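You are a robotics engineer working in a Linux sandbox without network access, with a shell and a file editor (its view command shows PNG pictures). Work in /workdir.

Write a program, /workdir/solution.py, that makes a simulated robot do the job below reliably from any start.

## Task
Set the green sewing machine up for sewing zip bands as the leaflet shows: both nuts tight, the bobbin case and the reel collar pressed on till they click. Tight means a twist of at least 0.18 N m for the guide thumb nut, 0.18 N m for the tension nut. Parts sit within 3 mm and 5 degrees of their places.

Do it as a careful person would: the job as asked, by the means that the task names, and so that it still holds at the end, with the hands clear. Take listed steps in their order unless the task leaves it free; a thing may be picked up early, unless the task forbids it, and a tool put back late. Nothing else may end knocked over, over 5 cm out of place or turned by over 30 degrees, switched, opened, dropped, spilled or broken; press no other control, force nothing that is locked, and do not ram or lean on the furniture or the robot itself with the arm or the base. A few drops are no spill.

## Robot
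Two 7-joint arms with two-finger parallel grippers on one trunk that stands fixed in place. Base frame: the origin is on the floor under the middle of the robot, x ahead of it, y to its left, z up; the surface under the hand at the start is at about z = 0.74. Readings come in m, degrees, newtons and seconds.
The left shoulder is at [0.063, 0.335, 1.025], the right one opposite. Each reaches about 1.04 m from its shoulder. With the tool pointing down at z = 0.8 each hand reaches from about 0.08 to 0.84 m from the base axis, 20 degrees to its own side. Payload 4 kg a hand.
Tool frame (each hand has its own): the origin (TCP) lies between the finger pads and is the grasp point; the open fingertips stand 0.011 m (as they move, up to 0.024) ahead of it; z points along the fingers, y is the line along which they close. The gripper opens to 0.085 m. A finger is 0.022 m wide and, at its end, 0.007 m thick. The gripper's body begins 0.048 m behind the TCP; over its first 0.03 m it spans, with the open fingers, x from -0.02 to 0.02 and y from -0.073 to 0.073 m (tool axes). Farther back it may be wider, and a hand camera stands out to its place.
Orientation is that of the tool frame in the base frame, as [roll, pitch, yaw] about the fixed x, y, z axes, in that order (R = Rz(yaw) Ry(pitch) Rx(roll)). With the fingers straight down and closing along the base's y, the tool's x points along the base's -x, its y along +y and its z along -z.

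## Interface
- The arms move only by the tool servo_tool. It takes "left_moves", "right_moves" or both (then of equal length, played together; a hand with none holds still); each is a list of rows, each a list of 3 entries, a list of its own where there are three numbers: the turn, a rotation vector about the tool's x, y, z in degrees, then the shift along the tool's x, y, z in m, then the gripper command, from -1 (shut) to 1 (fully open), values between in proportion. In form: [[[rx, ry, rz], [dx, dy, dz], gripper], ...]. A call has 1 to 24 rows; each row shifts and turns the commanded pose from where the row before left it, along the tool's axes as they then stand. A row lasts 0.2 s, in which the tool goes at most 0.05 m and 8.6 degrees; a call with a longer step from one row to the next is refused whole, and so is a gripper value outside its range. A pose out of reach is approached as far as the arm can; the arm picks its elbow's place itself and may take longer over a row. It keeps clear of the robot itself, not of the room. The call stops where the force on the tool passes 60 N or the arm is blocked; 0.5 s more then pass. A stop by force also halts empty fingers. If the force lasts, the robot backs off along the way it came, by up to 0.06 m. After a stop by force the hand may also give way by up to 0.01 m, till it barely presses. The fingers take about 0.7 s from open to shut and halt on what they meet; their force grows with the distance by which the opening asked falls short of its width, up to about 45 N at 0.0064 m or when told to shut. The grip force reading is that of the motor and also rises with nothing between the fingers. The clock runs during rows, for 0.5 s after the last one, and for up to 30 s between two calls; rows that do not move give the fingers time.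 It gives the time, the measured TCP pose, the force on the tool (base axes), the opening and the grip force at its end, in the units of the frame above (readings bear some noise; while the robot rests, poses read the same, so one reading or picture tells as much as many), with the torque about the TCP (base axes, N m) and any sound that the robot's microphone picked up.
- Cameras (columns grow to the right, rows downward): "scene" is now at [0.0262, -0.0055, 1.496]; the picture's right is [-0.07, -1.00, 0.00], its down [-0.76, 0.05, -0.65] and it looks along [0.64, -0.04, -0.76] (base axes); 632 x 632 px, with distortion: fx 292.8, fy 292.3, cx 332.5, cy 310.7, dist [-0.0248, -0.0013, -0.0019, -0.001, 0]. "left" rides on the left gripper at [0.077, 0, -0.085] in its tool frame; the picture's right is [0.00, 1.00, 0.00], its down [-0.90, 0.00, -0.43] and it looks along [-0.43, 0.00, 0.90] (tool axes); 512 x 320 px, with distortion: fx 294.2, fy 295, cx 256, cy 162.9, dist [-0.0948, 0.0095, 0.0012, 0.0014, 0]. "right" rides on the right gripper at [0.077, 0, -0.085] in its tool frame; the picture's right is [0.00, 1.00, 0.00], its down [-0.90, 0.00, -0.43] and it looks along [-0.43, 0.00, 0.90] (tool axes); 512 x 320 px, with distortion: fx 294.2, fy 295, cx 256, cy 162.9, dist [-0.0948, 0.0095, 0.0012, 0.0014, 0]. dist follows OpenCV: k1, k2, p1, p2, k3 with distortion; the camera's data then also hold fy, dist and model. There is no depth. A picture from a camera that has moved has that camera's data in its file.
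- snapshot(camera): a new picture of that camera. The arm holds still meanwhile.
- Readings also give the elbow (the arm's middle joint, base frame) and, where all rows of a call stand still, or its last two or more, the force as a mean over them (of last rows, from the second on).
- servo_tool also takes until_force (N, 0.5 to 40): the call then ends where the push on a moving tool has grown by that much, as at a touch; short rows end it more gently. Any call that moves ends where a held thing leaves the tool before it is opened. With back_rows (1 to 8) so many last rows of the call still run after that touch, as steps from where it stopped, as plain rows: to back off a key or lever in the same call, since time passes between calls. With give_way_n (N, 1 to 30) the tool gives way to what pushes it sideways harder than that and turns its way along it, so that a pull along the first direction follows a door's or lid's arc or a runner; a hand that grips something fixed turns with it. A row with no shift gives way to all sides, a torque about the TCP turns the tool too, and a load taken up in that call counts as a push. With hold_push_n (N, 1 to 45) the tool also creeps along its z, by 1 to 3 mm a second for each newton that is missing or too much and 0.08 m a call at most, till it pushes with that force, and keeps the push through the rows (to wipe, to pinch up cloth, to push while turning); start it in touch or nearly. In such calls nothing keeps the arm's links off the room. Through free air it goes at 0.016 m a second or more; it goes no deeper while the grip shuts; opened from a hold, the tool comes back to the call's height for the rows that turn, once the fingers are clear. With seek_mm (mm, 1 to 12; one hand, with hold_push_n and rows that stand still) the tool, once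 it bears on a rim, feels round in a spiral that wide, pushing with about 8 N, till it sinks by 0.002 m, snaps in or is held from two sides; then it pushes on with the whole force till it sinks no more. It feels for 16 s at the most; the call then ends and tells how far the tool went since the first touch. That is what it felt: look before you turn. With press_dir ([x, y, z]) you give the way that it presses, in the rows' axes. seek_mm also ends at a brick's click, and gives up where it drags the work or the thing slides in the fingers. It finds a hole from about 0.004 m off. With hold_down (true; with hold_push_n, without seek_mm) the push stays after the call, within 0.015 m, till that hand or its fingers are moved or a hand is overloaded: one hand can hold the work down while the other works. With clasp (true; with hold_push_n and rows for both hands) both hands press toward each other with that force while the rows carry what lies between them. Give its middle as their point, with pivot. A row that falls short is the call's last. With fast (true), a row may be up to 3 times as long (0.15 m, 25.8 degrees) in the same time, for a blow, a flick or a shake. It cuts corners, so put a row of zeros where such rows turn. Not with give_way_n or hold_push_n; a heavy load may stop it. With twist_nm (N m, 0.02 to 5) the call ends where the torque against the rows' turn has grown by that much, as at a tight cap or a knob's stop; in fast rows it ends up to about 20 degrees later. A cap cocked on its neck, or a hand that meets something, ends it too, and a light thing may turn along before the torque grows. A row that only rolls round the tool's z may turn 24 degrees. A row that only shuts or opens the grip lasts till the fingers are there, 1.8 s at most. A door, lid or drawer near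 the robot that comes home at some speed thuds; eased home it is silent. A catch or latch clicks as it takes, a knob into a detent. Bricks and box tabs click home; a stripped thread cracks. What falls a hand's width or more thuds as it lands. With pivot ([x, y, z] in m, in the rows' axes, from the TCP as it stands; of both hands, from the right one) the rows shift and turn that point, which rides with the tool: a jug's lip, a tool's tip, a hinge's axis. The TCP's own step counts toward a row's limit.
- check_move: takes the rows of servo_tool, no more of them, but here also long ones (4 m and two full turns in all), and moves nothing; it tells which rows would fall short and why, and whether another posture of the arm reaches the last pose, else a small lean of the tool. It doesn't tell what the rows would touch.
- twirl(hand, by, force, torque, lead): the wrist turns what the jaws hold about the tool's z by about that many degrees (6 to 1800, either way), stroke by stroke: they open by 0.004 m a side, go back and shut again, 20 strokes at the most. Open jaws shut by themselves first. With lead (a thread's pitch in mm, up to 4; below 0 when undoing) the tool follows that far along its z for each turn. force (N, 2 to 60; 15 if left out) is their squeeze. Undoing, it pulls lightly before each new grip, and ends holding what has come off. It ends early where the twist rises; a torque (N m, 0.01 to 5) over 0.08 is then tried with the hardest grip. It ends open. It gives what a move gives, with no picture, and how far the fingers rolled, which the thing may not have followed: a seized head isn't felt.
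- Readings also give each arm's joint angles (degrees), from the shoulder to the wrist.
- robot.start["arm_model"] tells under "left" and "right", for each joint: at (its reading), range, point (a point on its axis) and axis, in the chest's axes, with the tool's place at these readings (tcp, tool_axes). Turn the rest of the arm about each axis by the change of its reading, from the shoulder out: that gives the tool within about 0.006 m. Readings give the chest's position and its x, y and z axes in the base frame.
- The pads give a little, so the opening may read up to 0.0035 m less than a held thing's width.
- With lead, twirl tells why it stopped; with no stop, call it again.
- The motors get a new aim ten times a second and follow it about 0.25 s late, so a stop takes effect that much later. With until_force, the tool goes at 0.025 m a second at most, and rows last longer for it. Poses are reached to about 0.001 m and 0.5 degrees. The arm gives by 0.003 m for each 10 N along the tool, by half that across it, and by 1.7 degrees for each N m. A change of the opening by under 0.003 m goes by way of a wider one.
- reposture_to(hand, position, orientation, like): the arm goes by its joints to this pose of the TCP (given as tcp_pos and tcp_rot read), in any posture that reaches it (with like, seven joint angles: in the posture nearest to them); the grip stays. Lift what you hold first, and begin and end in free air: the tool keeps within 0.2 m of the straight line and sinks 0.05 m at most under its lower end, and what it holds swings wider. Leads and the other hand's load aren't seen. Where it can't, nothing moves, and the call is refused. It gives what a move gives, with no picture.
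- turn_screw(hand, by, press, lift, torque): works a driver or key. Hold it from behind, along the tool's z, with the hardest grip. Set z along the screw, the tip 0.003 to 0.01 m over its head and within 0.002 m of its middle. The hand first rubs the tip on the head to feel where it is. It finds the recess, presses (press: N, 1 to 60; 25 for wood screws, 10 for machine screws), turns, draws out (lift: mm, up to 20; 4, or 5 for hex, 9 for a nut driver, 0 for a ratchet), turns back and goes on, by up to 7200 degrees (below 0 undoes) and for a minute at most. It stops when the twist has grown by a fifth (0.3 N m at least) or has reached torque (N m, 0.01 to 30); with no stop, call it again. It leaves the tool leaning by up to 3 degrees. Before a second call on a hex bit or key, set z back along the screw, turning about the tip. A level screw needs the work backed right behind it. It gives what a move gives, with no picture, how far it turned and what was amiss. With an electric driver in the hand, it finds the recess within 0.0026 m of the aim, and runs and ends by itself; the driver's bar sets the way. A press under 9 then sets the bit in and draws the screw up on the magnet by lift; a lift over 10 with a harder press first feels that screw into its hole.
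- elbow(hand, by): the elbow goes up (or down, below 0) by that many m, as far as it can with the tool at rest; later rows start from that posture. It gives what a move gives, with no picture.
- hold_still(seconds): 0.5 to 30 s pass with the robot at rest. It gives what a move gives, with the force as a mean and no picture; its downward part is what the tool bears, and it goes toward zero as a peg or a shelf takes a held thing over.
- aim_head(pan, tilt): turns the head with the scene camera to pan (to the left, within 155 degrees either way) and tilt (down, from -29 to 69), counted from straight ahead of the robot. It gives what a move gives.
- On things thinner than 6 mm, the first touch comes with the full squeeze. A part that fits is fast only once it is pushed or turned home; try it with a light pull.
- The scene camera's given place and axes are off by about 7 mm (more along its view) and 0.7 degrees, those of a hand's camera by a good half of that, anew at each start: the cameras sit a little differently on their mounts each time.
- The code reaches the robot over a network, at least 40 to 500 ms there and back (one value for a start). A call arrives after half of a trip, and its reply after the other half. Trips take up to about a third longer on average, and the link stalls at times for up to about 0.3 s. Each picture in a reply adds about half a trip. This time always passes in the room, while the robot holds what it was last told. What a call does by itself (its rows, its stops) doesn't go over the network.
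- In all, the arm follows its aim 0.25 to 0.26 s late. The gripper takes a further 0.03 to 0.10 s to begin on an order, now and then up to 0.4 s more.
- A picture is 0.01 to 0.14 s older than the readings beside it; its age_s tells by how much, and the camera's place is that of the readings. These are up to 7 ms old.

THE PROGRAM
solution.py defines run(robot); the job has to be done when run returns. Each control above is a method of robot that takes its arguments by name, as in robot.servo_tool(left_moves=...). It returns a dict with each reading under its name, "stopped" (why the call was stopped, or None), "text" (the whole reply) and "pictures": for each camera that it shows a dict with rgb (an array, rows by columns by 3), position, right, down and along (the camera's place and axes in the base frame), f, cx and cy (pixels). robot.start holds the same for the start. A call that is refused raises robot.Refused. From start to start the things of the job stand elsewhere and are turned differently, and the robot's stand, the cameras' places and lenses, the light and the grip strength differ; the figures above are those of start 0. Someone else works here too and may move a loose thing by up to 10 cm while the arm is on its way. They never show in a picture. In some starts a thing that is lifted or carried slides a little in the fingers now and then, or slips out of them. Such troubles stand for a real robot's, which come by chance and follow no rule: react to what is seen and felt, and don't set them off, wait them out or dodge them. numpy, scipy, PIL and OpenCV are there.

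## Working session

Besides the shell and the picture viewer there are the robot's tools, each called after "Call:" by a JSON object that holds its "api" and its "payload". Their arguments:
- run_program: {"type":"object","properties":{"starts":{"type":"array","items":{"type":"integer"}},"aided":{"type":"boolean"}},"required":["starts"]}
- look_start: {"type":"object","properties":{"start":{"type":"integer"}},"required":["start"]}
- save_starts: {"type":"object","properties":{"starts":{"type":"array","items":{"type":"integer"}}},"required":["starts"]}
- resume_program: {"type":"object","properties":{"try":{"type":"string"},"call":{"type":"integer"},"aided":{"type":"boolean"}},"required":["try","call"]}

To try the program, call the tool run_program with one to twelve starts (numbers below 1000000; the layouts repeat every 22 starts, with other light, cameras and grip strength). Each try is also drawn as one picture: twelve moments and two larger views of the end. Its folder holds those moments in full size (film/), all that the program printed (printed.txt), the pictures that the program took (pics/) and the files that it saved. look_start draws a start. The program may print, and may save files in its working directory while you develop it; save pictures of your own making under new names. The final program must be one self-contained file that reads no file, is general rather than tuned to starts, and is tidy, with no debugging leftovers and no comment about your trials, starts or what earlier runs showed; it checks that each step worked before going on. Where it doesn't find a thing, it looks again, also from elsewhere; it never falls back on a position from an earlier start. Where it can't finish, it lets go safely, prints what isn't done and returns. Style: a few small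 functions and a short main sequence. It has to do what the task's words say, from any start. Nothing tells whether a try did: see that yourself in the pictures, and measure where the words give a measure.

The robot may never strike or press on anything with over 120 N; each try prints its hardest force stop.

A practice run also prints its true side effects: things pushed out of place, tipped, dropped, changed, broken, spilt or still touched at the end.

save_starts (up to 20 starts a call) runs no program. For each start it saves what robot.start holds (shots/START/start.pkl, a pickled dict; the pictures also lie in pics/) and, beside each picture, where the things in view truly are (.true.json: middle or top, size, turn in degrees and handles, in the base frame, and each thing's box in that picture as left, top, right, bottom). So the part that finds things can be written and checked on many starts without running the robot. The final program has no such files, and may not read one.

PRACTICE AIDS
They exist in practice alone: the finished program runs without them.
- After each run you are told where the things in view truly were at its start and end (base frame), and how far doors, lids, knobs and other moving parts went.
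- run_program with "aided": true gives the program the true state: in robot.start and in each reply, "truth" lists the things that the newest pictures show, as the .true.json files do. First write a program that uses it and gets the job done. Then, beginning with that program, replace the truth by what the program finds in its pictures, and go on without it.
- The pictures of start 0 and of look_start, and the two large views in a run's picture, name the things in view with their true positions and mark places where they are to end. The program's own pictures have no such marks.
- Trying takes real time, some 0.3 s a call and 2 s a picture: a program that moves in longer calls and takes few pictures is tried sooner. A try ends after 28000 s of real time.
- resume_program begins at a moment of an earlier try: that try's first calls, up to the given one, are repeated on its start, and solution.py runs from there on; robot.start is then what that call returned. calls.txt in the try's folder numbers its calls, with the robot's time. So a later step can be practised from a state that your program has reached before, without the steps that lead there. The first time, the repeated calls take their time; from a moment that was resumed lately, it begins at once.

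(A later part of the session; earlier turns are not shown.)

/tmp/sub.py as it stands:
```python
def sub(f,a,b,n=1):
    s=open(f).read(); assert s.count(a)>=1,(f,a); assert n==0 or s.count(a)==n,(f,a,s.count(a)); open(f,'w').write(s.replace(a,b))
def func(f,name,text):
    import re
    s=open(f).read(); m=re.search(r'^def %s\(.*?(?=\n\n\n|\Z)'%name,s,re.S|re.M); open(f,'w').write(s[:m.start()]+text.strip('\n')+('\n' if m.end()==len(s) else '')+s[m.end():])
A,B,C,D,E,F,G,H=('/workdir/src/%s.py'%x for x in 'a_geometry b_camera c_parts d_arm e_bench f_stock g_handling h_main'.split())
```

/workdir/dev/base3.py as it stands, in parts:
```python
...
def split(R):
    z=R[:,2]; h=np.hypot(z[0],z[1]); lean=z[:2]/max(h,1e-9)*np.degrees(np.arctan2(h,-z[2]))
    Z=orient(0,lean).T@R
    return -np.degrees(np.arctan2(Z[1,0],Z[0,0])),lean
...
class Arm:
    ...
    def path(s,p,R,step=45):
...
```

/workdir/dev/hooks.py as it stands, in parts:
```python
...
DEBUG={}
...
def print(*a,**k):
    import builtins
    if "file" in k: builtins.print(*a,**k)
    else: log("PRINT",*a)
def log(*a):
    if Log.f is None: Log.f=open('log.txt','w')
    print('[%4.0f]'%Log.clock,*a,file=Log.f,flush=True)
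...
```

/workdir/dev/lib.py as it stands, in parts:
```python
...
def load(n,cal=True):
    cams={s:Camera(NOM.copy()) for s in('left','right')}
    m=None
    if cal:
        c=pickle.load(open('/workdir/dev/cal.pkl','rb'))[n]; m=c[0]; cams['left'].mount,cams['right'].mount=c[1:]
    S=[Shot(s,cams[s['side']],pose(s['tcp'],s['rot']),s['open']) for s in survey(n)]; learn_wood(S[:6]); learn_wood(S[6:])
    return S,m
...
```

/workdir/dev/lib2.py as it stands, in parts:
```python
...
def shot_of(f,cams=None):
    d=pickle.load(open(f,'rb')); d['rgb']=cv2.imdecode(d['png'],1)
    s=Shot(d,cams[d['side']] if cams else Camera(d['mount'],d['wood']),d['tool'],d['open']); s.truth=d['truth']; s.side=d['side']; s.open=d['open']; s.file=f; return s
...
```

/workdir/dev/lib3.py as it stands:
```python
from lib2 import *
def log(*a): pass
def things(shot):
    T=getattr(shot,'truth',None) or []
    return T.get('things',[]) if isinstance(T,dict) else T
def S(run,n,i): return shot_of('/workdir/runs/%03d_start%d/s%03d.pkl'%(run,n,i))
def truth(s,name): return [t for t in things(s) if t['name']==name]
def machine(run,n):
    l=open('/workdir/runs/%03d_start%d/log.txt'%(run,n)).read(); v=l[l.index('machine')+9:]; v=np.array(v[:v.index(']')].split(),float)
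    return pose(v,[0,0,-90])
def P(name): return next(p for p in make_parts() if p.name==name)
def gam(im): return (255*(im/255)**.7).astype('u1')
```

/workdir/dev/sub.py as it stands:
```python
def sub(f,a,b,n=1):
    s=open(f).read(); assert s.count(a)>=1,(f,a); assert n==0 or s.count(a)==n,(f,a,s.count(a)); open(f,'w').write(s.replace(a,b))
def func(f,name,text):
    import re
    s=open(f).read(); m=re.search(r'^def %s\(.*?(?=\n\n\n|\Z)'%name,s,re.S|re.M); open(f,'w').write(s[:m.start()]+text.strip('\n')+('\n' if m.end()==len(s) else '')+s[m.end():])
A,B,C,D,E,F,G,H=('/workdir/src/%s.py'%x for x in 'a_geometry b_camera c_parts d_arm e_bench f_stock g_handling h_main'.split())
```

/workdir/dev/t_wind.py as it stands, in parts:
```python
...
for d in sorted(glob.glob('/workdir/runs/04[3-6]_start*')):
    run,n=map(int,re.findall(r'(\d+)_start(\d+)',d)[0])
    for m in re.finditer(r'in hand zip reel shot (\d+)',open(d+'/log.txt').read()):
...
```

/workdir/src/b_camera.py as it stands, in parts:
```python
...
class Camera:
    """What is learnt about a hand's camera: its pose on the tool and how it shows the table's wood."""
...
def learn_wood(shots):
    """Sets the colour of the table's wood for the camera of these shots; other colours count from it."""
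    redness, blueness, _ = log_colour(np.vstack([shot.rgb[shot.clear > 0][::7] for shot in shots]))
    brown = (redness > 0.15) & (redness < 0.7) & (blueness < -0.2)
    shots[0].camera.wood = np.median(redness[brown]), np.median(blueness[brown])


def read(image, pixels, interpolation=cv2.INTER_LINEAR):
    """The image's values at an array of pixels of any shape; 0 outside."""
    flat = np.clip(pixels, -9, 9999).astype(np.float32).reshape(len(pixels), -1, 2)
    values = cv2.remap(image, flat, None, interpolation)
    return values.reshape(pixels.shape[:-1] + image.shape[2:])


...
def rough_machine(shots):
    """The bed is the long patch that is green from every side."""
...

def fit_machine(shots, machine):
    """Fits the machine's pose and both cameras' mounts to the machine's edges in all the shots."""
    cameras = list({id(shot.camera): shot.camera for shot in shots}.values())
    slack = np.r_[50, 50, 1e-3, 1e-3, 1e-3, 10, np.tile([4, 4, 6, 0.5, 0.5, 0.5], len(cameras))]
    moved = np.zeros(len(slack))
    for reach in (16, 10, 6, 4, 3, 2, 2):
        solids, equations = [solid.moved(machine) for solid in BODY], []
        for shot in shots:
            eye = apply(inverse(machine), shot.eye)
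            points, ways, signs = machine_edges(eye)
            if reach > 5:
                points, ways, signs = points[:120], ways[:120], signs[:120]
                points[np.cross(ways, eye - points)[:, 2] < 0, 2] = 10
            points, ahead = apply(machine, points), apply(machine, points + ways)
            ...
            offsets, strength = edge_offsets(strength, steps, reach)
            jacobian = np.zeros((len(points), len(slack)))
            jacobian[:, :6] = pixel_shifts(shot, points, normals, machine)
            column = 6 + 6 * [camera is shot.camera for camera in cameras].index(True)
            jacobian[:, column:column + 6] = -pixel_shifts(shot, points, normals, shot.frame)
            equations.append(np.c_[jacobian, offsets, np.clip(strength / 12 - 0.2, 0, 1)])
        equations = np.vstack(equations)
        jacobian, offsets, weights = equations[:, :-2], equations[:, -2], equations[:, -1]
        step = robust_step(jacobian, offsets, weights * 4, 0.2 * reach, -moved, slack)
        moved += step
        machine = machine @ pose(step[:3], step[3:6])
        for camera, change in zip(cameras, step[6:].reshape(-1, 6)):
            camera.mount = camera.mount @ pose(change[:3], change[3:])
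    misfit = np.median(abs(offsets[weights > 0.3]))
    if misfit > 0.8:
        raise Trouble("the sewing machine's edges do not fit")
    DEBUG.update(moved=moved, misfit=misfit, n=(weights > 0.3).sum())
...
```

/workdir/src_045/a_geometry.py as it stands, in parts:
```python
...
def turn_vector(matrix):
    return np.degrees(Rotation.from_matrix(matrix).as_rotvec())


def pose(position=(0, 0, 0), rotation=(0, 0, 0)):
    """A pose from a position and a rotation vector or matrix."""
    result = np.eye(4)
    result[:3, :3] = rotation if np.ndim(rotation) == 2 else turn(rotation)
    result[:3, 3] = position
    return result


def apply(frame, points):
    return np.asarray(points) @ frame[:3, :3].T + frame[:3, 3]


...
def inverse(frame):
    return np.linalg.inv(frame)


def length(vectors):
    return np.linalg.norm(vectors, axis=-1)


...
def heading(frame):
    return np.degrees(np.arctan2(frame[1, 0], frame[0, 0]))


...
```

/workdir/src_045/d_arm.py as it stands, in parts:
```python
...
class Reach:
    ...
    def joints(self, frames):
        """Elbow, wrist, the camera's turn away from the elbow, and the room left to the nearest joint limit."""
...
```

```bash
cd /workdir && grep -E "machine|inspect|hover" runs/047_start17/log.txt | cut -c1-170; awk '$2=="l" && $1>1000 && $1<1095' runs/047_start17/joints.txt | cut -c1-130
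```

```text
[ 162] inspect tension spring [675. 265. 740.] -> (array([672.6, 261. , 740. ]), 0, 'sure 0.43', 'shots', 20, 'true', (array([1.3, 1. , 0.4]), 0, None))
[ 162] machine [586.9 -30.2 740. ] misfit 0.30
[ 177] inspect zip reel [753.  46. 740.] -> (array([751.2,  45.8, 740. ]), 0, 'sure 0.91', 'shots', 22, 'true', (array([1.8, 0.2, 0. ]), 0, None))
[ 186] hover zip reel support 0.88 [-0.3  1.1 -0. ]
[ 233] inspect zip reel [400.  -0. 769.] -> (array([397.1,   0.4, 768.8]), 88, 'sure 0.74', 'shots', 25, 'true', (array([ 1.4, -0.4, -1.3]), 90, None))
[ 246] hover zip reel support 0.43 [ 3.1 -1.  -0. ]
[ 262] inspect zip reel [397.   0. 769.] -> (array([398.5,  -1.8, 767.1]), 90, 'sure 0.66', 'shots', 28, 'true', (array([0. , 1.8, 0.8]), 90, None))
[ 280] hover zip reel support 0.21 [ 0.7  0.9 -0. ]
[ 292] inspect zip reel [398.  -2. 767.] -> (array([399.2,   1.2, 768.2]), 91, 'sure 0.74', 'shots', 31, 'true', (array([-0.7, -1.2, -0.1]), 90, None))
[ 305] hover zip reel support 0.64 [-2.5  0.6 -0. ]
[ 358] inspect zip reel [401.   1. 741.] -> (array([400. ,   1.4, 740. ]), 0, 'sure 0.68', 'shots', 34, 'true', (array([ 1.9, -0.4,  0. ]), 180, None))
[ 370] inspect zip reel [400.   1. 740.] -> (array([400. ,   1.4, 740. ]), 0, 'sure 0.71', 'shots', 36, 'true', (array([ 1.9, -0.4,  0. ]), 180, None))
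[ 381] hover zip reel support 0.82 [-0.2 -2.4 -0. ]
[ 419] inspect zip reel [399.  -1. 770.] -> (array([398.6,  -3.7, 768.5]), 180, 'sure 0.69', 'shots', 40, 'true', None)
[ 437] hover zip reel support 0.16 [1.5 0.3 0. ]
[ 456] inspect zip reel [399.  -4. 768.] -> (array([397.7,  -1.6, 771. ]), 180, 'sure 0.71', 'shots', 43, 'true', None)
[ 464] hover zip reel support 0.64 [-0.6 -0.  -0. ]
[ 505] inspect zip reel [401.  -0. 768.] -> (array([400.5,  -0. , 767.7]), 90, 'sure 0.74', 'shots', 46, 'true', (array([-0.9, -0.4,  0.3]), 90, None))
[ 523] hover zip reel support 0.53 [-0.6 -2.6 -0. ]
[ 573] inspect zip reel [400.  -1. 740.] -> (array([399.3,  -0.9, 740. ]), 0, 'sure 0.74', 'shots', 49, 'true', (array([ 1.7, -0.1,  0. ]), 0, None))
[ 582] hover zip reel support 0.82 [-0.3  1.1 -0. ]
[ 633] inspect reel collar [624. 363. 748.] -> (array([626.1, 362.7, 748. ]), 0, 'sure 0.71', 'shots', 55, 'true', (array([-2.1,  0.3, -0.6]), 0, None))
[ 645] hover reel collar support 0.02 [-0.2 -0.1  0. ]
[ 669] inspect reel collar [626. 363. 761.] -> (array([643.4, 301.3, 760.5]), 180, 'sure 0.73', 'shots', 60, 'true', (array([-2.4, -0.3,  0.1]), 0, None))
[ 687] hover reel collar support 0.45 [-2.9  0.1  0. ]
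[ 730] inspect reel collar [399.  -0. 755.] -> (array([397.9,  -0.3, 759.2]), 89, 'sure 0.56', 'shots', 63, 'true', (array([ 2.7, -1.4, -5.3]), 90, None))
[ 742] hover reel collar support 0.55 [ 1.3  1.3 -0. ]
[ 795] inspect reel collar [400.  -0. 741.] -> (array([403.3,   1.5, 740. ]), 0, 'sure 0.60', 'shots', 66, 'true', (array([-0.3, -1.5, -0.6]), 180, None))
[ 810] inspect reel collar [403.   2. 740.] -> (array([402. ,   1.3, 740. ]), 0, 'sure 0.62', 'shots', 68, 'true', (array([ 1. , -1.3, -0.6]), 180, None))
[ 824] hover reel collar support 0.82 [-0.1 -3.6 -0. ]
[ 839] inspect reel collar [402.   1. 740.] -> (array([404.8,  -2.2, 740. ]), 0, 'sure 0.54', 'shots', 71, 'true', (array([-1.8,  2.2, -0.6]), 180, None))
[ 855] hover reel collar support 0.92 [-1.8  3.8 -0. ]
[ 868] inspect reel collar [405.  -2. 740.] -> (array([402. ,   1.4, 740. ]), 0, 'sure 0.78', 'shots', 74, 'true', (array([ 1. , -1.4, -0.6]), 180, None))
[ 878] hover reel collar support 0.92 [-0.4 -0.7 -0. ]
[1007] inspect reel collar [399.  -2. 753.] -> (array([399.4,  -1.3, 754.4]), 180, 'sure 0.59', 'shots', 78, 'true', None)
[1027] hover reel collar support 0.85 [ 2.1 -0.9 -0. ]
[1071] inspect reel collar [399.  -0. 755.] -> (array([399.7,   1.1, 752.7]), 89, 'sure 0.66', 'shots', 81, 'true', (array([-2. ,  1.1,  1.2]), 90, None))
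[1119] inspect reel collar [400.   1. 753.] -> (array([393.2,   4.4, 759.9]), 90, 'sure 0.59', 'shots', 83, 'true', (array([ 4.7, -2.2, -5.9]), 90, None))
[1134] hover reel collar support 0.08 [-0.  -0.1  0. ]
[1153] inspect reel collar [393.   4. 760.] -> (array([399. ,  -0.6, 751. ]), 88, 'sure 0.57', 'shots', 86, 'true', (array([-1.2,  2.8,  2.8]), 90, None))
[1170] hover reel collar support 0.17 [-0.2  0.9 -0. ]
[1215] inspect reel collar [399.   0. 739.] -> (array([398.6,   0.1, 740. ]), 0, 'sure 0.62', 'shots', 89, 'true', (array([-0.6, -2.1, -0.6]), 0, None))
[1226] hover reel collar support 0.94 [-2.3 -1.  -0. ]
1006 l [ 52  34  -1 110  26  29 105] elbow off 8 [391  -4 823   0  15   0]
1007 l [ 52  34  -1 110  26  29 105] elbow off 9 [391  -4 823   0  15   0]
1011 l [ 52  34  -1 110  26  29 105] elbow off 9 [391  -4 823   0  15   0]
1016 l [ 16  37 -16 112 -20  27  89] elbow off 55 [407  35 812  80  -3 -20]
1021 l [   4   41  -23  129 -114   20   33] elbow off 84 [398  16 812 240   7 -39]
1024 l [  -1   45  -29  132 -131   25   11] elbow off 113 [396  10 814 282   9 -44]
1026 l [   9   42  -14  133 -122   34   -1] elbow off 58 [396  10 813 283  10 -44]
1027 l [   9   42  -14  133 -122   34   -1] elbow off 58 [396  10 813 283  10 -44]
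1029 l [   9   42  -14  133 -122   34    0] elbow off 58 [398  12 812 282  10 -44]
1032 l [  13   50   -9  133 -128   41    9] elbow off 43 [398  12 767 282  10 -44]
1034 l [  13   50   -9  133 -128   41    9] elbow off 44 [398  13 767 282  10 -44]
1038 l [  10   42  -13  133 -122   35    0] elbow off 51 [398  11 814 282  10 -44]
1042 l [   8   51  -66   95 -130  -68   12] elbow off 218 [396   0 870 261   0   0]
1046 l [  46   66  -44   77 -116  -99   18] elbow off 151 [395 -10 814 240  23  39]
1048 l [  68   57    1   78 -146  -78   36] elbow off 5 [395 -10 814 240  22  39]
1050 l [  68   57    1   78 -146  -78   36] elbow off 3 [392 -12 813 240  23  39]
1053 l [  67   61    0   78 -145  -75   33] elbow off 7 [392 -11 770 240  23  39]
1055 l [  67   61    0   78 -145  -75   33] elbow off 7 [392 -11 770 240  23  39]
1058 l [  67   57    0   78 -145  -79   35] elbow off 7 [393 -12 815 240  22  39]
1061 l [  51   49  -10   80 -158  -69   31] elbow off 37 [393 -32 822 260   4  19]
1062 l [  51   49  -10   80 -158  -69   31] elbow off 37 [393 -32 822 260   4  19]
1064 l [  51   49  -10   80 -158  -69   31] elbow off 37 [393 -32 822 260   4  19]
1067 l [  10   38  -38  112 -152  -28   16] elbow off 119 [399  11 830 280   3 -15]
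1069 l [  20   34  -24  112 -173  -25   35] elbow off 71 [399  11 830 280   3 -15]
1071 l [  20   34  -24  112 -172  -25   35] elbow off 72 [399  11 830 280   3 -15]
1074 l [  20   34  -24  112 -172  -25   35] elbow off 72 [399  11 830 280   3 -15]
1080 l [ -21   79  -84  104 -122  -54  165] elbow off 355 [409  21 817 123 -15 -31]
1082 l [  -7  119 -136  103  -90 -106  175] elbow off 524 [410  22 815  99 -18 -34]
1083 l [  -7  119 -136  103  -90 -106  175] elbow off 526 [410  22 815  99 -18 -34]
1088 l [ -77   57 -111   86 -124 -110  159] elbow off 332 [ 400  561 1059  180    0    0]
1090 l [ -82   40  -89   86 -140  -92  176] elbow off 228 [ 400  561 1060  180    0    0]
```

```bash
cd /workdir && cat > /tmp/hov.py <<'E'
import glob,re,numpy as np,sys
for d in sorted(glob.glob('runs/04[35]_start*')+glob.glob('runs/04[67]_start17')):
    L=open(d+'/log.txt').read()
    h=[np.linalg.norm(np.array(m.split(),float)) for m in re.findall(r'hover .*? support [\d.]+ \[(.*?)\]',L)]
    t=[np.linalg.norm(np.array(m.split(','),float)[:2]) for m in re.findall(r"inspect .*'true', \(array\(\[(.*?)\]",L)]
    print(d,re.search(r'misfit [\d.]+',L).group(),'hover med %.1f max %.1f'%(np.median(h),max(h)),'true med %.1f max %.1f'%(np.median(t),max(t)))
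E
python /tmp/hov.py
```

```text
runs/043_start22 misfit 0.16 hover med 0.8 max 1.6 true med 0.6 max 1.0
runs/043_start26 misfit 0.18 hover med 0.7 max 1.1 true med 0.6 max 1.0
runs/043_start29 misfit 0.17 hover med 0.6 max 1.1 true med 0.5 max 0.9
runs/043_start30 misfit 0.15 hover med 1.0 max 1.4 true med 0.5 max 0.8
runs/043_start31 misfit 0.18 hover med 0.6 max 1.1 true med 0.6 max 1.1
runs/043_start32 misfit 0.16 hover med 1.1 max 2.5 true med 0.9 max 1.9
runs/043_start36 misfit 0.21 hover med 0.5 max 1.4 true med 0.5 max 1.2
runs/043_start38 misfit 0.15 hover med 0.9 max 1.6 true med 0.6 max 1.5
runs/043_start39 misfit 0.15 hover med 0.8 max 1.3 true med 0.4 max 1.1
runs/043_start40 misfit 0.15 hover med 0.6 max 1.2 true med 0.7 max 1.1
runs/043_start43 misfit 0.16 hover med 0.8 max 1.4 true med 0.7 max 1.3
runs/043_start46 misfit 0.15 hover med 0.4 max 1.3 true med 0.4 max 1.1
runs/045_start23 misfit 0.15 hover med 0.3 max 1.1 true med 0.4 max 0.8
runs/045_start25 misfit 0.16 hover med 0.6 max 1.6 true med 0.8 max 1.5
runs/045_start27 misfit 0.23 hover med 0.6 max 1.2 true med 0.7 max 1.6
runs/045_start28 misfit 0.16 hover med 0.9 max 2.0 true med 0.7 max 1.3
runs/045_start33 misfit 0.15 hover med 0.3 max 1.1 true med 0.6 max 1.0
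runs/045_start34 misfit 0.16 hover med 0.9 max 1.8 true med 0.6 max 1.4
runs/045_start35 misfit 0.16 hover med 0.7 max 1.4 true med 0.6 max 0.9
runs/045_start37 misfit 0.15 hover med 1.0 max 1.9 true med 0.4 max 1.1
runs/045_start41 misfit 0.16 hover med 0.6 max 1.1 true med 0.5 max 0.8
runs/045_start42 misfit 0.16 hover med 0.6 max 1.5 true med 0.4 max 0.7
runs/045_start65 misfit 0.17 hover med 0.6 max 1.2 true med 0.6 max 0.9
runs/045_start68 misfit 0.18 hover med 0.4 max 0.7 true med 0.4 max 0.8
runs/046_start17 misfit 0.16 hover med 0.6 max 1.9 true med 0.5 max 1.8
runs/047_start17 misfit 0.30 hover med 1.8 max 4.2 true med 1.9 max 5.2
```

```bash
cd /workdir && cat dev/lib.py dev/lib2.py | head -120; head -5 runs/047_start17/log.txt | cut -c1-200; head -3 runs/046_start17/log.txt | cut -c1-200
```

```text
import glob,sys,pickle,time
sys.path.insert(0,'/workdir')
from dev.data import *
DEBUG={}
for f in sorted(glob.glob('/workdir/src/[a-y]_*.py')): exec(compile(open(f).read(),f,'exec'))
NOM=pose([76.7,0,-84.3],np.array([[0,1,0],[-np.cos(np.radians(25.46)),0,-np.sin(np.radians(25.46))],[-np.sin(np.radians(25.46)),0,np.cos(np.radians(25.46))]]).T)
TT=pickle.load(open('/workdir/dev/truth.pkl','rb'))
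def load(n,cal=True):
    cams={s:Camera(NOM.copy()) for s in('left','right')}
    m=None
    if cal:
        c=pickle.load(open('/workdir/dev/cal.pkl','rb'))[n]; m=c[0]; cams['left'].mount,cams['right'].mount=c[1:]
    S=[Shot(s,cams[s['side']],pose(s['tcp'],s['rot']),s['open']) for s in survey(n)]; learn_wood(S[:6]); learn_wood(S[6:])
    return S,m
def old_shots():
    c=pickle.load(open('/workdir/dev/cal.pkl','rb'))[0]; S0,_=load(0); cams={'left':S0[0].camera,'right':S0[-1].camera}; out=[]
    for f in sorted(glob.glob('/workdir/runs/0[012]*_start0/shot_*.pkl')):
        s=pickle.load(open(f,'rb'))
        if not s.get('truth') or 'rot' not in s or np.ndim(s['rot'])!=2: continue
        sh=Shot(s,cams[s['side']],pose(np.array(s['tcp'])*1e3,s['rot']),s['open']*1e3); T=s['truth']
        sh.truth=T.get('things',[]) if isinstance(T,dict) else T; sh.file=f[14:]; sh.open=s['open']*1e3; out.append(sh)
    return out,c[0]
def crop(s,c,r,size=150):
    p=s.project(c); R=r*294/length(s.eye-c)*1.15
    g=np.stack(np.meshgrid(*[np.linspace(-R,R,size)]*2),-1)+p
    return read(s.rgb,g,cv2.INTER_CUBIC).clip(0,255).astype('u1'),(lambda q:(q-p+R)*(size-1)/(2*R))
NAMES=['bobbin case','large bobbin','bay cover plate','zip guide','guide thumb nut','tension disc','tension spring','tension nut','cone dish','small thread cone','zip reel','reel collar']
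from lib import *
import os
def rdir(n): return glob.glob(f'/workdir/runs/0[23][890]_start{n}')[-1] if n in(0,4) else (glob.glob(f'/workdir/runs/029_start{n}')+glob.glob(f'/workdir/runs/030_start{n}'))[0]
def shot_of(f,cams=None):
    d=pickle.load(open(f,'rb')); d['rgb']=cv2.imdecode(d['png'],1)
    s=Shot(d,cams[d['side']] if cams else Camera(d['mount'],d['wood']),d['tool'],d['open']); s.truth=d['truth']; s.side=d['side']; s.open=d['open']; s.file=f; return s
class Data:
    def __init__(s,n):
        s.n=n; s.d=f'/workdir/runs/028_start{n}' if n in(0,4) else rdir(n); I=pickle.load(open(s.d+'/index.pkl','rb')); s.m=I['machine']; s.idx=I['idx']
        s.cams={k:Camera(*v) for k,v in I['cams'].items()}; s.body=[b.moved(s.m) for b in BODY]; s.c={}
        if os.path.exists(s.d+'/recal.pkl'): s.m,s.cams['left'].mount,s.cams['right'].mount=pickle.load(open(s.d+'/recal.pkl','rb'))
    def __getitem__(s,i):
        if i not in s.c: s.c[i]=shot_of(s.d+'/s%03d.pkl'%i,s.cams)
        return s.c[i]
    @property
    def survey(s): return [s[i] for i in range(16)]
    def close(s,name):
        for k,c,a,b in s.idx:
            if k==name:
                T=[t for t in s[a].truth+s[b].truth if t['name']==k]
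                if T:
                    t=min(T,key=lambda t:length(np.array(t['centre'])*1e3-c))
                    if length(np.array(t['centre'])*1e3-c)<1: yield t,[s[a],s[b]]

class true_parts:
    def __init__(s,n):
        s.parts=make_parts(); T=list(TT[n])
        for p in s.parts:
            t=next((t for t in T if t['name']==p.name),None); T.remove(t); p.t=t
            p.c=np.multiply(t['centre'],1e3); p.pose=pose(p.c,turn([0,0,t['yaw']])@turn([t['tilt'],0,0]))@pose(-np.mean(p.extent,0))

def overlay(s,part,f,r=None,size=200,c=None):
    c=part.middle(f) if c is None else c; im,to=crop(s,c,r or part.size*.55+6,size); im=(255*(im/255)**.6).astype('u1')
    for q in to(outline(part,f,s,[])[1]): cv2.circle(im,tuple(q.round().astype(int).tolist()),1,(0,255,0),-1)
    return im
[ 162] inspect tension spring [675. 265. 740.] -> (array([672.6, 261. , 740. ]), 0, 'sure 0.43', 'shots', 20, 'true', (array([1.3, 1. , 0.4]), 0, None))
[ 162] machine [586.9 -30.2 740. ] misfit 0.30
[ 176] REACH row 1 [-2.8, 62.1, 0.6, 60.0, -55.5, 64.6, 111.6] [-33.2, 14.1, 1.4, 87.5, -0.3, 78.4, 34.7] [0.738, 0.1366, 0.8486] [0.4, -0.56, 1.0603]
[ 177] inspect zip reel [753.  46. 740.] -> (array([751.2,  45.8, 740. ]), 0, 'sure 0.91', 'shots', 22, 'true', (array([1.8, 0.2, 0. ]), 0, None))
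[ 177] MOVE set_down zip reel left w 55.7 lean -45 tilt 180 [751, 56, 764, 90, 0, -45] 16 0.1 0.0 -> [403, 5, 778, 60, 23, 39] 10 0.0 0.0
[ 174] inspect tension spring [674. 264. 740.] -> (array([743.7, 251.2, 740. ]), 0, 'sure 0.56', 'shots', 22, 'true', (array([ 0.3, -0.2,  0.4]), 0, None))
[ 174] machine [586.9 -30.2 740. ] misfit 0.16
[ 174] STOCK tension spring (array([743.7, 251.2, 740. ]), np.float64(0.0), (array([-69.7,  10.8,   0.4]), 0, None))
```

```bash
cd /workdir && cat > dev/t_cal.py <<'E'
from lib3 import *
def survey_of(run,n):
    ds=[pickle.load(open('/workdir/runs/%03d_start%d/s%03d.pkl'%(run,n,i),'rb')) for i in (0,10)]
    cams={d['side']:Camera(d['mount'].copy()) for d in ds}
    sh=[shot_of('/workdir/runs/%03d_start%d/s%03d.pkl'%(run,n,i),cams) for i in range(20)]
    learn_wood(sh[:10]); learn_wood(sh[10:]); return sh,cams
if __name__=='__main__':
  np.set_printoptions(suppress=True,precision=2,linewidth=200)
  for run,n in ((46,17),(47,17)):
    sh,cams=survey_of(run,n)
    print({k:(c.mount[:3,3],turn_vector(inverse(NOM)[:3,:3]@c.mount[:3,:3])) for k,c in cams.items()})
    r=rough_machine(sh); print(r[:3,3],heading(r)); m=fit_machine(sh,r); print(m[:3,3],heading(m),DEBUG)
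    print({k:(c.mount[:3,3],turn_vector(inverse(NOM)[:3,:3]@c.mount[:3,:3])) for k,c in cams.items()})
    m=fit_machine(sh,m); print('again',m[:3,3],heading(m),DEBUG)
E
python dev/t_cal.py; for r in 046 047; do head -60 runs/${r}_start17/joints.txt | awk '{print}' | cut -c1-100 | awk 'NR%4==0' ; echo; done
```

```text
{'left': (array([ 75.7,   0.3, -84.2]), array([-0.08, -0.04, -0.02])), 'right': (array([ 78. ,  -0.8, -84.3]), array([-0.07, -0.03,  0.  ]))}
[586. -32. 740.] -89.99999999999999
[586.94 -30.19 740.  ] -90.00575337560753 {'moved': array([-1.81,  0.94, -0.  , -0.  , -0.  , -0.01, -1.99,  5.16, -8.36, -0.23,  0.49, -0.22, -1.91,  0.13,  2.85,  0.14,  0.02,  0.55]), 'misfit': np.float64(0.15779952077598092), 'n': np.int64(1762)}
{'left': (array([ 74.68,  -1.66, -94.21]), array([-0.3 ,  0.45, -0.25])), 'right': (array([ 76.65,  -2.73, -81.81]), array([ 0.07, -0.01,  0.55]))}
again [586.94 -30.19 740.  ] -90.00562722825309 {'moved': array([ 0.  , -0.  , -0.  , -0.  , -0.  ,  0.  , -0.02,  0.01,  0.08,  0.  ,  0.  , -0.  , -0.06,  0.03, -0.  ,  0.  ,  0.01,  0.  ]), 'misfit': np.float64(0.15627064076937003), 'n': np.int64(1762)}
{'left': (array([ 75.7,   0.3, -84.2]), array([-0.08, -0.04, -0.02])), 'right': (array([ 78. ,  -0.8, -84.3]), array([-0.07, -0.03,  0.  ]))}
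[586. -32. 740.] -89.99999999999999
[586.95 -30.24 740.  ] -90.01907921029292 {'moved': array([-1.76,  0.95, -0.  , -0.  ,  0.  , -0.02,  1.11,  5.25, -7.95, -0.19,  0.08, -0.25, -1.68,  0.6 ,  2.52,  0.19,  0.02,  0.53]), 'misfit': np.float64(0.29575651365034683), 'n': np.int64(1646)}
{'left': (array([ 74.51,   1.35, -94.24]), array([-0.27,  0.04, -0.26])), 'right': (array([ 76.36,  -2.5 , -82.31]), array([ 0.12, -0.01,  0.53]))}
again [586.96 -30.09 740.  ] -90.00694678439372 {'moved': array([-0.14,  0.01,  0.  , -0.  ,  0.  ,  0.01, -2.99, -1.04, -0.22, -0.14,  0.43,  0.05,  0.11, -0.01,  0.03, -0.  , -0.03, -0.  ]), 'misfit': np.float64(0.17693260592007418), 'n': np.int64(1764)}
13 r [-32  14   3  87  -1  79  35] elbow off 3 [ 400 -560 1060  180    0    0]
21 l [-28   3  -1 104 -12  54  34] elbow off 5 [ 461  478 1062  180   22    0]
29 l [-22  25  -6  78  -7  50  21] elbow off 16 [ 662  480 1061  180   28    0]
38 l [ 24  40   4  54   7  62 -23] elbow off 5 [ 736  109 1041  180   25    0]
48 l [  30   31   21   63  -10   87 -102] elbow off 40 [ 560  154 1056  270    0    0]
61 l [ 28  42 -12  41   8  97  54] elbow off 23 [ 561   15 1066   90    0    0]
71 r [-30 -10  -1 115  -8  61  32] elbow off 4 [ 347 -442 1058  180   15    0]
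79 r [-22  13  -6  95  -7  48  20] elbow off 10 [ 565 -441 1060  180   25    0]
87 r [-12  33  -3  68  -4  49  11] elbow off 9 [ 745 -421 1048  180   30    0]
96 r [ 32  18   6  92  13  49 -34] elbow off 9 [ 565 -130 1041  180   25    0]
109 r [ 44   2   1 108  12  59 -48] elbow off 2 [ 367 -120 1038  180   15    0]
152 r [-33  14   2  87   0  79  35] elbow off 2 [ 400 -560 1060  180    0    0]
162 l [10 66 -1 37  9 90 29] elbow off 7 [680 260 825 140 -11  10]
174 l [ 11  66 -11  38  25  79  79] elbow off 25 [743 246 824  80   3  15]
190 l [-2 44  4 87 16 51 75] elbow off 9 [574 455 821 100  -3  15]

13 r [-32  14   3  88  -1  78  35] elbow off 4 [ 400 -560 1060  180    0    0]
21 l [-28   3   0 105 -12  54  34] elbow off 5 [ 460  479 1062  180   22    0]
29 l [-22  25  -6  79  -7  50  21] elbow off 14 [ 661  480 1061  180   28    0]
38 l [ 24  41   4  54   7  62 -23] elbow off 6 [ 736  109 1041  180   25    0]
48 l [  30   32   21   63  -11   87 -102] elbow off 41 [ 561  154 1056  270    0    0]
61 l [ 28  42 -11  42   8  97  55] elbow off 23 [ 561   16 1067   90    0    0]
71 r [-32  -9  -3 114  -8  62  32] elbow off 5 [ 347 -441 1059  180   15    0]
80 r [-21  12  -5  95  -8  48  20] elbow off 8 [ 565 -441 1061  180   25    0]
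88 r [-11  33  -3  68  -4  49  12] elbow off 11 [ 745 -421 1049  180   30    0]
97 r [ 33  18   6  92  12  49 -33] elbow off 9 [ 565 -130 1041  180   25    0]
109 r [ 45   2   2 108  12  59 -48] elbow off 4 [ 367 -119 1038  180   15    0]
152 r [-33  14   1  88   0  78  35] elbow off 3 [ 400 -560 1060  180    0    0]
162 l [ 9 66 -2 37  9 90 29] elbow off 8 [681 262 826 140 -11   9]
176 l [ -3  62   1  60 -56  65 112] elbow off 6 [738 137 849 100   9 -47]
186 l [  5  73   2  39 -50  72 104] elbow off 2 [752  58 809  90   0 -45]
```

```bash
cd /workdir && cat > dev/t_cal2.py <<'E'
from t_cal import *
import inspect as I, re, glob
from multiprocessing import Pool
src=open('/workdir/src/b_camera.py').read(); src=src[src.index('def fit_machine'):]
def variant(sched,spread='0.2 * reach'):
    g=dict(globals()); exec(src.replace('(16, 10, 6, 4, 3, 2, 2)',sched).replace('0.2 * reach',spread),g); return g['fit_machine']
V={'old':variant('(16, 10, 6, 4, 3, 2, 2)'),'long':variant('(16,10,6,6,5,5,4,4,4,3,3,3,2,2)'),'wide':variant('(16,10,6,6,5,5,4,4,3,3,2,2)','0.1*reach**1.8 if reach<6 else 0.2*reach')}
def one(a):
    run,n=a; sh,cams=survey_of(run,n); r=rough_machine(sh); init={k:c.mount.copy() for k,c in cams.items()}
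    m=V['wide'](sh,r); m=V['long'](sh,m); ref={k:c.mount.copy() for k,c in cams.items()}; mis=DEBUG['misfit']
    rng=np.random.default_rng(n); out='%d %3d mis %.2f off %4.1f %4.1f |'%(run,n,mis,*[length((ref[k]-init[k])[:3,3]) for k in cams])
    pert={k:ref[k]@pose(rng.normal(0,[5,5,7]),rng.normal(0,.5,3)) for k in cams}
    for st in (init,pert):
        for name,f in V.items():
            for k,c in cams.items(): c.mount=st[k].copy()
            try: f(sh,r); e=max(length(apply(c.mount,[0,0,180])-apply(ref[k],[0,0,180])) for k,c in cams.items()); out+=' %s %4.1f (%.2f)'%(name,e,DEBUG['misfit'])
            except Trouble: out+=' %s FAIL'%name
        out+=' |'
    return out
if __name__=='__main__':
    A=[tuple(map(int,re.findall(r'(\d+)_start(\d+)',d)[0])) for d in sorted(glob.glob('/workdir/runs/04[3567]_start*'))]
    with Pool(2) as p:
        for o in p.imap(one,A): print(o,flush=True)
E
OMP_NUM_THREADS=1 timeout 570 python dev/t_cal2.py
```

```text
43  22 mis 0.16 off  6.2  3.6 | old  0.0 (0.16) long  0.0 (0.16) wide  0.0 (0.16) | old  0.1 (0.16) long  0.1 (0.16) wide  0.1 (0.16) |
43  26 mis 0.18 off  4.7 10.6 | old  0.0 (0.18) long  0.0 (0.18) wide  0.1 (0.18) | old  0.1 (0.18) long  0.1 (0.18) wide  0.1 (0.18) |
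43  29 mis 0.17 off  6.8  5.8 | old  0.1 (0.17) long  0.1 (0.17) wide  0.1 (0.17) | old  0.0 (0.16) long  0.0 (0.17) wide  0.0 (0.17) |
43  30 mis 0.15 off  5.5  5.5 | old  0.0 (0.15) long  0.0 (0.15) wide  0.0 (0.15) | old  0.1 (0.15) long  0.1 (0.15) wide  0.1 (0.15) |
43  31 mis 0.18 off  5.0  2.9 | old  0.0 (0.18) long  0.0 (0.18) wide  0.0 (0.18) | old  0.0 (0.18) long  0.0 (0.18) wide  0.0 (0.18) |
43  32 mis 0.16 off  9.5  4.7 | old  0.1 (0.16) long  0.1 (0.16) wide  0.1 (0.16) | old  0.1 (0.17) long  0.1 (0.17) wide  0.1 (0.16) |
43  36 mis 0.23 off  9.5  6.0 | old  0.4 (0.21) long  0.1 (0.22) wide  0.1 (0.22) | old  0.5 (0.21) long  0.0 (0.22) wide  0.0 (0.22) |
43  38 mis 0.15 off  5.6 12.6 | old  0.0 (0.15) long  0.0 (0.15) wide  0.1 (0.15) | old  0.1 (0.15) long  0.1 (0.15) wide  0.1 (0.15) |
43  39 mis 0.16 off  8.9  8.9 | old  0.0 (0.15) long  0.0 (0.16) wide  0.0 (0.15) | old  0.0 (0.16) long  0.0 (0.16) wide  0.0 (0.16) |
43  40 mis 0.15 off  4.3  6.2 | old  0.1 (0.15) long  0.4 (0.15) wide  0.1 (0.15) | old  0.1 (0.15) long  0.4 (0.15) wide  0.0 (0.15) |
43  43 mis 0.16 off  7.0  8.0 | old  0.0 (0.16) long  0.1 (0.16) wide  0.1 (0.15) | old  0.1 (0.16) long  0.1 (0.16) wide  0.0 (0.16) |
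43  46 mis 0.15 off  5.2  9.4 | old  0.0 (0.15) long  0.0 (0.15) wide  0.0 (0.15) | old  0.0 (0.15) long  0.0 (0.15) wide  0.0 (0.15) |
45  23 mis 0.15 off  2.7  7.1 | old  0.0 (0.15) long  0.0 (0.15) wide  0.0 (0.15) | old  0.0 (0.15) long  0.0 (0.16) wide  0.0 (0.15) |
45  25 mis 0.16 off  0.5  5.6 | old  0.0 (0.16) long  0.0 (0.16) wide  0.0 (0.16) | old  0.1 (0.16) long  0.1 (0.16) wide  0.1 (0.16) |
45  27 mis 0.23 off  5.3  6.2 | old  0.0 (0.23) long  0.0 (0.23) wide  0.1 (0.23) | old  0.0 (0.23) long  0.0 (0.23) wide  0.1 (0.23) |
45  28 mis 0.16 off  6.2 10.5 | old  0.0 (0.16) long  0.0 (0.16) wide  0.0 (0.16) | old  0.0 (0.16) long  0.0 (0.16) wide  0.0 (0.16) |
45  33 mis 0.15 off 14.7  4.1 | old  0.0 (0.15) long  0.0 (0.15) wide  0.0 (0.15) | old  0.1 (0.15) long  0.1 (0.15) wide  0.1 (0.15) |
45  34 mis 0.16 off  2.8  4.2 | old  0.0 (0.16) long  0.0 (0.16) wide  0.0 (0.16) | old  0.0 (0.16) long  0.0 (0.16) wide  0.0 (0.16) |
45  35 mis 0.16 off  4.5  5.4 | old  0.0 (0.16) long  0.0 (0.16) wide  0.1 (0.16) | old  0.0 (0.16) long  0.1 (0.16) wide  0.0 (0.16) |
45  37 mis 0.15 off  3.4  9.1 | old  0.0 (0.15) long  0.0 (0.15) wide  0.1 (0.15) | old  0.0 (0.15) long  0.0 (0.15) wide  0.0 (0.15) |
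45  41 mis 0.16 off  4.0  5.2 | old  0.0 (0.16) long  0.0 (0.16) wide  0.0 (0.16) | old  0.0 (0.17) long  0.0 (0.17) wide  0.1 (0.16) |
45  42 mis 0.16 off  6.1  2.8 | old  0.0 (0.16) long  0.0 (0.16) wide  0.0 (0.16) | old  0.0 (0.16) long  0.0 (0.16) wide  0.0 (0.16) |
45  65 mis 0.16 off  5.6  2.9 | old  0.0 (0.17) long  0.0 (0.16) wide  0.0 (0.16) | old  0.0 (0.16) long  0.0 (0.16) wide  0.0 (0.16) |
45  68 mis 0.18 off  4.6  2.6 | old  0.0 (0.18) long  0.0 (0.18) wide  0.0 (0.18) | old  0.0 (0.18) long  0.0 (0.18) wide  0.0 (0.18) |
46  10 mis 0.17 off  4.5  7.7 | old  0.0 (0.17) long  0.0 (0.17) wide  0.0 (0.17) | old  0.0 (0.17) long  0.0 (0.17) wide  0.1 (0.17) |
46  13 mis 0.17 off  4.3  6.2 | old  0.0 (0.16) long  0.0 (0.17) wide  0.1 (0.16) | old  0.1 (0.17) long  0.1 (0.17) wide  0.1 (0.17) |
46  14 mis 0.18 off  6.9  7.0 | old  0.0 (0.18) long  0.0 (0.18) wide  0.1 (0.18) | old  0.1 (0.18) long  0.1 (0.18) wide  0.1 (0.18) |
46  17 mis 0.16 off 10.3  3.5 | old  0.1 (0.16) long  0.0 (0.16) wide  0.1 (0.16) | old  0.1 (0.16) long  0.1 (0.16) wide  0.1 (0.16) |
46   4 mis 0.17 off  0.8  5.0 | old  0.0 (0.17) long  0.0 (0.17) wide  0.1 (0.16) | old  0.3 (0.24) long  0.1 (0.17) wide  0.1 (0.17) |
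46   6 mis 0.17 off  8.0  4.6 | old  0.0 (0.17) long  0.0 (0.17) wide  0.0 (0.17) | old  0.0 (0.17) long  0.0 (0.17) wide  0.0 (0.17) |
46   7 mis 0.19 off  2.5  6.7 | old  0.1 (0.19) long  0.1 (0.19) wide  0.1 (0.19) | old  0.0 (0.19) long  0.1 (0.19) wide  0.1 (0.19) |
46   9 mis 0.20 off  3.8  2.2 | old  0.0 (0.20) long  0.0 (0.20) wide  0.0 (0.20) | old  0.0 (0.20) long  0.0 (0.20) wide  0.1 (0.20) |
47   1 mis 0.18 off  7.3  4.3 | old  0.0 (0.18) long  0.0 (0.17) wide  0.1 (0.18) | old  0.0 (0.17) long  0.0 (0.18) wide  0.1 (0.17) |
47  12 mis 0.18 off  2.7  8.8 | old  0.0 (0.18) long  0.0 (0.18) wide  0.0 (0.18) | old  0.0 (0.18) long  0.0 (0.19) wide  0.0 (0.19) |
47  17 mis 0.18 off 10.0  3.0 | old  1.8 (0.30) long  0.0 (0.17) wide  0.0 (0.17) | old  0.0 (0.18) long  0.0 (0.18) wide  0.1 (0.17) |
47   4 mis 0.15 off  1.4  5.0 | old  0.0 (0.15) long  0.0 (0.15) wide  0.0 (0.15) | old  0.7 (0.23) long  0.0 (0.15) wide  0.0 (0.15) |
47   6 mis 0.17 off  8.1  4.5 | old  0.0 (0.17) long  0.0 (0.17) wide  0.1 (0.17) | old  0.0 (0.17) long  0.0 (0.17) wide  0.1 (0.17) |
47   9 mis 0.18 off  3.8  2.6 | old  0.0 (0.18) long  0.0 (0.18) wide  0.1 (0.18) | old  0.1 (0.18) long  0.1 (0.18) wide  0.1 (0.18) |
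```

```bash
cd /workdir && cat > /tmp/e2.py <<'E'
import sys; sys.path.insert(0,'/workdir/dev')
from sub import *
sub(B,"(16, 10, 6, 4, 3, 2, 2)","(16, 10, 6, 6, 5, 5, 4, 4, 3, 3, 2, 2)")
sub(B,"weights * 4, 0.2 * reach,","weights * 4, min(0.4 * (reach - 1), 2.5),")
E
python /tmp/e2.py; cat > /tmp/q6.py <<'E'
import glob,re,numpy as np
for d in sorted(glob.glob('runs/04[3-7]_start*')):
    R=[]
    for l in open(d+'/joints.txt'):
        m=re.match(r'(\d+) (\w) \[(.*?)\] elbow off (\d+) \[(.*?)\]',l)
        R.append((int(m[1]),np.array(m[3].split(),int),int(m[4])))
    R=[r for r in R if r[0]>15]
    neg=[r[0] for r in R if r[1][5]<0]; e=max(R,key=lambda r:r[2])
    if neg or e[2]>180: print(d,'q6<0:',len(neg),neg[:1],neg[-1:],'max elbow off',e[2],e[0],e[1])
E
python /tmp/q6.py
sed -i "s/^V=.*/V={'long':variant('(16, 10, 6, 6, 5, 5, 4, 4, 3, 3, 2, 2)')}; V['wide']=V['long']/; s/for name,f in V.items():/for name,f in list(V.items())[:1]:/" dev/t_cal2.py; OMP_NUM_THREADS=1 timeout 500 python dev/t_cal2.py | awk '{print $1,$2,$4,$10,$11,$14,$15}' | paste - - - 
```

```text
runs/043_start22 q6<0: 0 [] [] max elbow off 222 1193 [ 40  54  64 100 -43  58 -62]
runs/043_start29 q6<0: 0 [] [] max elbow off 244 1053 [ 41  56  69 104 -46  62 -75]
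runs/043_start32 q6<0: 0 [] [] max elbow off 227 1613 [ 70  60  69  88 -34  60 -64]
runs/043_start36 q6<0: 0 [] [] max elbow off 228 1048 [ 39  63  71  83 -48  76 -87]
runs/043_start38 q6<0: 0 [] [] max elbow off 252 1272 [ 46  58  69 104 -42  50 -51]
runs/043_start39 q6<0: 0 [] [] max elbow off 195 310 [ 11  53 -54  96  43  58  86]
runs/043_start40 q6<0: 0 [] [] max elbow off 215 189 [ 82  51  65 101 -33  56 -62]
runs/043_start43 q6<0: 0 [] [] max elbow off 232 947 [ 42  58  69  92 -51  70 -83]
runs/043_start46 q6<0: 0 [] [] max elbow off 255 1943 [ 52  59  71 103 -43  60 -68]
runs/044_start0 q6<0: 0 [] [] max elbow off 261 839 [ 29  58  75 102 -60  71 -86]
runs/044_start1 q6<0: 0 [] [] max elbow off 244 917 [ 35  63  73  86 -55  77 -87]
runs/044_start12 q6<0: 0 [] [] max elbow off 234 368 [ 62  50  72 108 -68  56 -95]
runs/044_start20 q6<0: 6 [1476] [1488] max elbow off 295 1493 [ -78   52 -104   86   51  104  -17]
runs/044_start3 q6<0: 0 [] [] max elbow off 207 2288 [ 89  58  55 106   7  33 -97]
runs/044_start5 q6<0: 0 [] [] max elbow off 228 902 [ 37  55  67  98 -49  65 -76]
runs/044_start8 q6<0: 0 [] [] max elbow off 270 1549 [ 99  73  72  93 -32  36 -57]
runs/045_start23 q6<0: 0 [] [] max elbow off 201 932 [ 31  57  62  86 -46  70 -93]
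runs/045_start25 q6<0: 0 [] [] max elbow off 258 1060 [-46  58 -70 102  59  67  88]
runs/045_start27 q6<0: 0 [] [] max elbow off 255 795 [ 39  59  73  98 -54  70 -73]
runs/045_start28 q6<0: 8 [373] [388] max elbow off 181 853 [ 33  49  56  97 -40  60 -94]
runs/045_start33 q6<0: 7 [359] [375] max elbow off 261 1012 [ 38  64  76  91 -51  74 -76]
runs/045_start34 q6<0: 0 [] [] max elbow off 237 1066 [ 44  56  70  98 -50  68 -82]
runs/045_start35 q6<0: 0 [] [] max elbow off 235 960 [ 18  60  71  90 -59  73 -57]
runs/045_start37 q6<0: 0 [] [] max elbow off 249 782 [ 39  60  72  94 -54  69 -56]
runs/045_start41 q6<0: 0 [] [] max elbow off 248 851 [ 50  54  72 106 -51  65 -80]
runs/045_start42 q6<0: 0 [] [] max elbow off 193 1421 [ -2  56 -53  94  23  50  82]
runs/045_start65 q6<0: 0 [] [] max elbow off 271 1044 [ 44  64  78  92 -58  78 -78]
runs/045_start68 q6<0: 0 [] [] max elbow off 206 1779 [ 78  68  64  76 -31  54 -63]
runs/046_start10 q6<0: 10 [847] [867] max elbow off 244 849 [ 51  58  60 127  34 -23  90]
runs/046_start13 q6<0: 9 [1400] [1416] max elbow off 329 856 [102  79  82  99 -38  65 -77]
runs/046_start14 q6<0: 0 [] [] max elbow off 244 1273 [ 58  59  70  98 -48  65 -76]
runs/046_start17 q6<0: 5 [346] [352] max elbow off 409 366 [-22  96 -97  97  56  76  63]
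runs/046_start4 q6<0: 0 [] [] max elbow off 226 1065 [-11  70 -59  87  13  58  99]
runs/046_start6 q6<0: 8 [672] [689] max elbow off 196 1755 [-30  55 -48 114 -37  16 115]
runs/046_start7 q6<0: 0 [] [] max elbow off 238 2080 [-50  58 -65 100  46  61  81]
runs/046_start9 q6<0: 0 [] [] max elbow off 209 212 [ 55  56  62  95 -34  55 -67]
runs/047_start1 q6<0: 0 [] [] max elbow off 219 448 [-10  67 -57  90  10  55  99]
runs/047_start17 q6<0: 19 [1042] [1090] max elbow off 526 1083 [  -7  119 -136  103  -90 -106  175]
runs/047_start6 q6<0: 0 [] [] max elbow off 250 730 [-13  73 -64  87  20  59  93]
runs/047_start9 q6<0: 0 [] [] max elbow off 254 900 [101  76  72  83 -26  71 -93]
43 22 0.16 0.0 (0.16) 0.1 (0.16)	43 26 0.18 0.0 (0.18) 0.1 (0.18)	43 29 0.17 0.1 (0.17) 0.0 (0.16)
43 30 0.15 0.0 (0.15) 0.1 (0.15)	43 31 0.18 0.0 (0.18) 0.0 (0.18)	43 32 0.16 0.1 (0.16) 0.1 (0.17)
43 36 0.22 0.1 (0.22) 0.0 (0.22)	43 38 0.15 0.0 (0.15) 0.1 (0.15)	43 39 0.16 0.0 (0.16) 0.0 (0.16)
43 40 0.14 0.0 (0.15) 0.0 (0.15)	43 43 0.16 0.0 (0.16) 0.0 (0.16)	43 46 0.15 0.0 (0.15) 0.0 (0.15)
45 23 0.15 0.0 (0.15) 0.1 (0.15)	45 25 0.16 0.0 (0.16) 0.1 (0.16)	45 27 0.23 0.0 (0.23) 0.0 (0.23)
45 28 0.16 0.0 (0.16) 0.0 (0.16)	45 33 0.15 0.0 (0.15) 0.0 (0.15)	45 34 0.16 0.1 (0.16) 0.0 (0.16)
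45 35 0.16 0.0 (0.16) 0.1 (0.16)	45 37 0.15 0.0 (0.15) 0.0 (0.15)	45 41 0.16 0.0 (0.16) 0.0 (0.16)
45 42 0.16 0.0 (0.16) 0.0 (0.16)	45 65 0.16 0.0 (0.16) 0.0 (0.16)	45 68 0.18 0.0 (0.18) 0.0 (0.18)
46 10 0.17 0.0 (0.17) 0.1 (0.17)	46 13 0.17 0.0 (0.17) 0.1 (0.17)	46 14 0.18 0.0 (0.18) 0.1 (0.18)
46 17 0.16 0.0 (0.16) 0.1 (0.16)	46 4 0.17 0.0 (0.17) 0.1 (0.17)	46 6 0.17 0.0 (0.17) 0.0 (0.17)
46 7 0.19 0.1 (0.19) 0.1 (0.19)	46 9 0.20 0.0 (0.20) 0.0 (0.20)	47 1 0.18 0.0 (0.17) 0.0 (0.18)
47 12 0.18 0.0 (0.19) 0.0 (0.18)	47 17 0.18 0.0 (0.17) 0.1 (0.18)	47 4 0.15 0.0 (0.15) 0.0 (0.15)
47 6 0.17 0.0 (0.17) 0.0 (0.17)	47 9 0.18 0.0 (0.18) 0.1 (0.18)	
```

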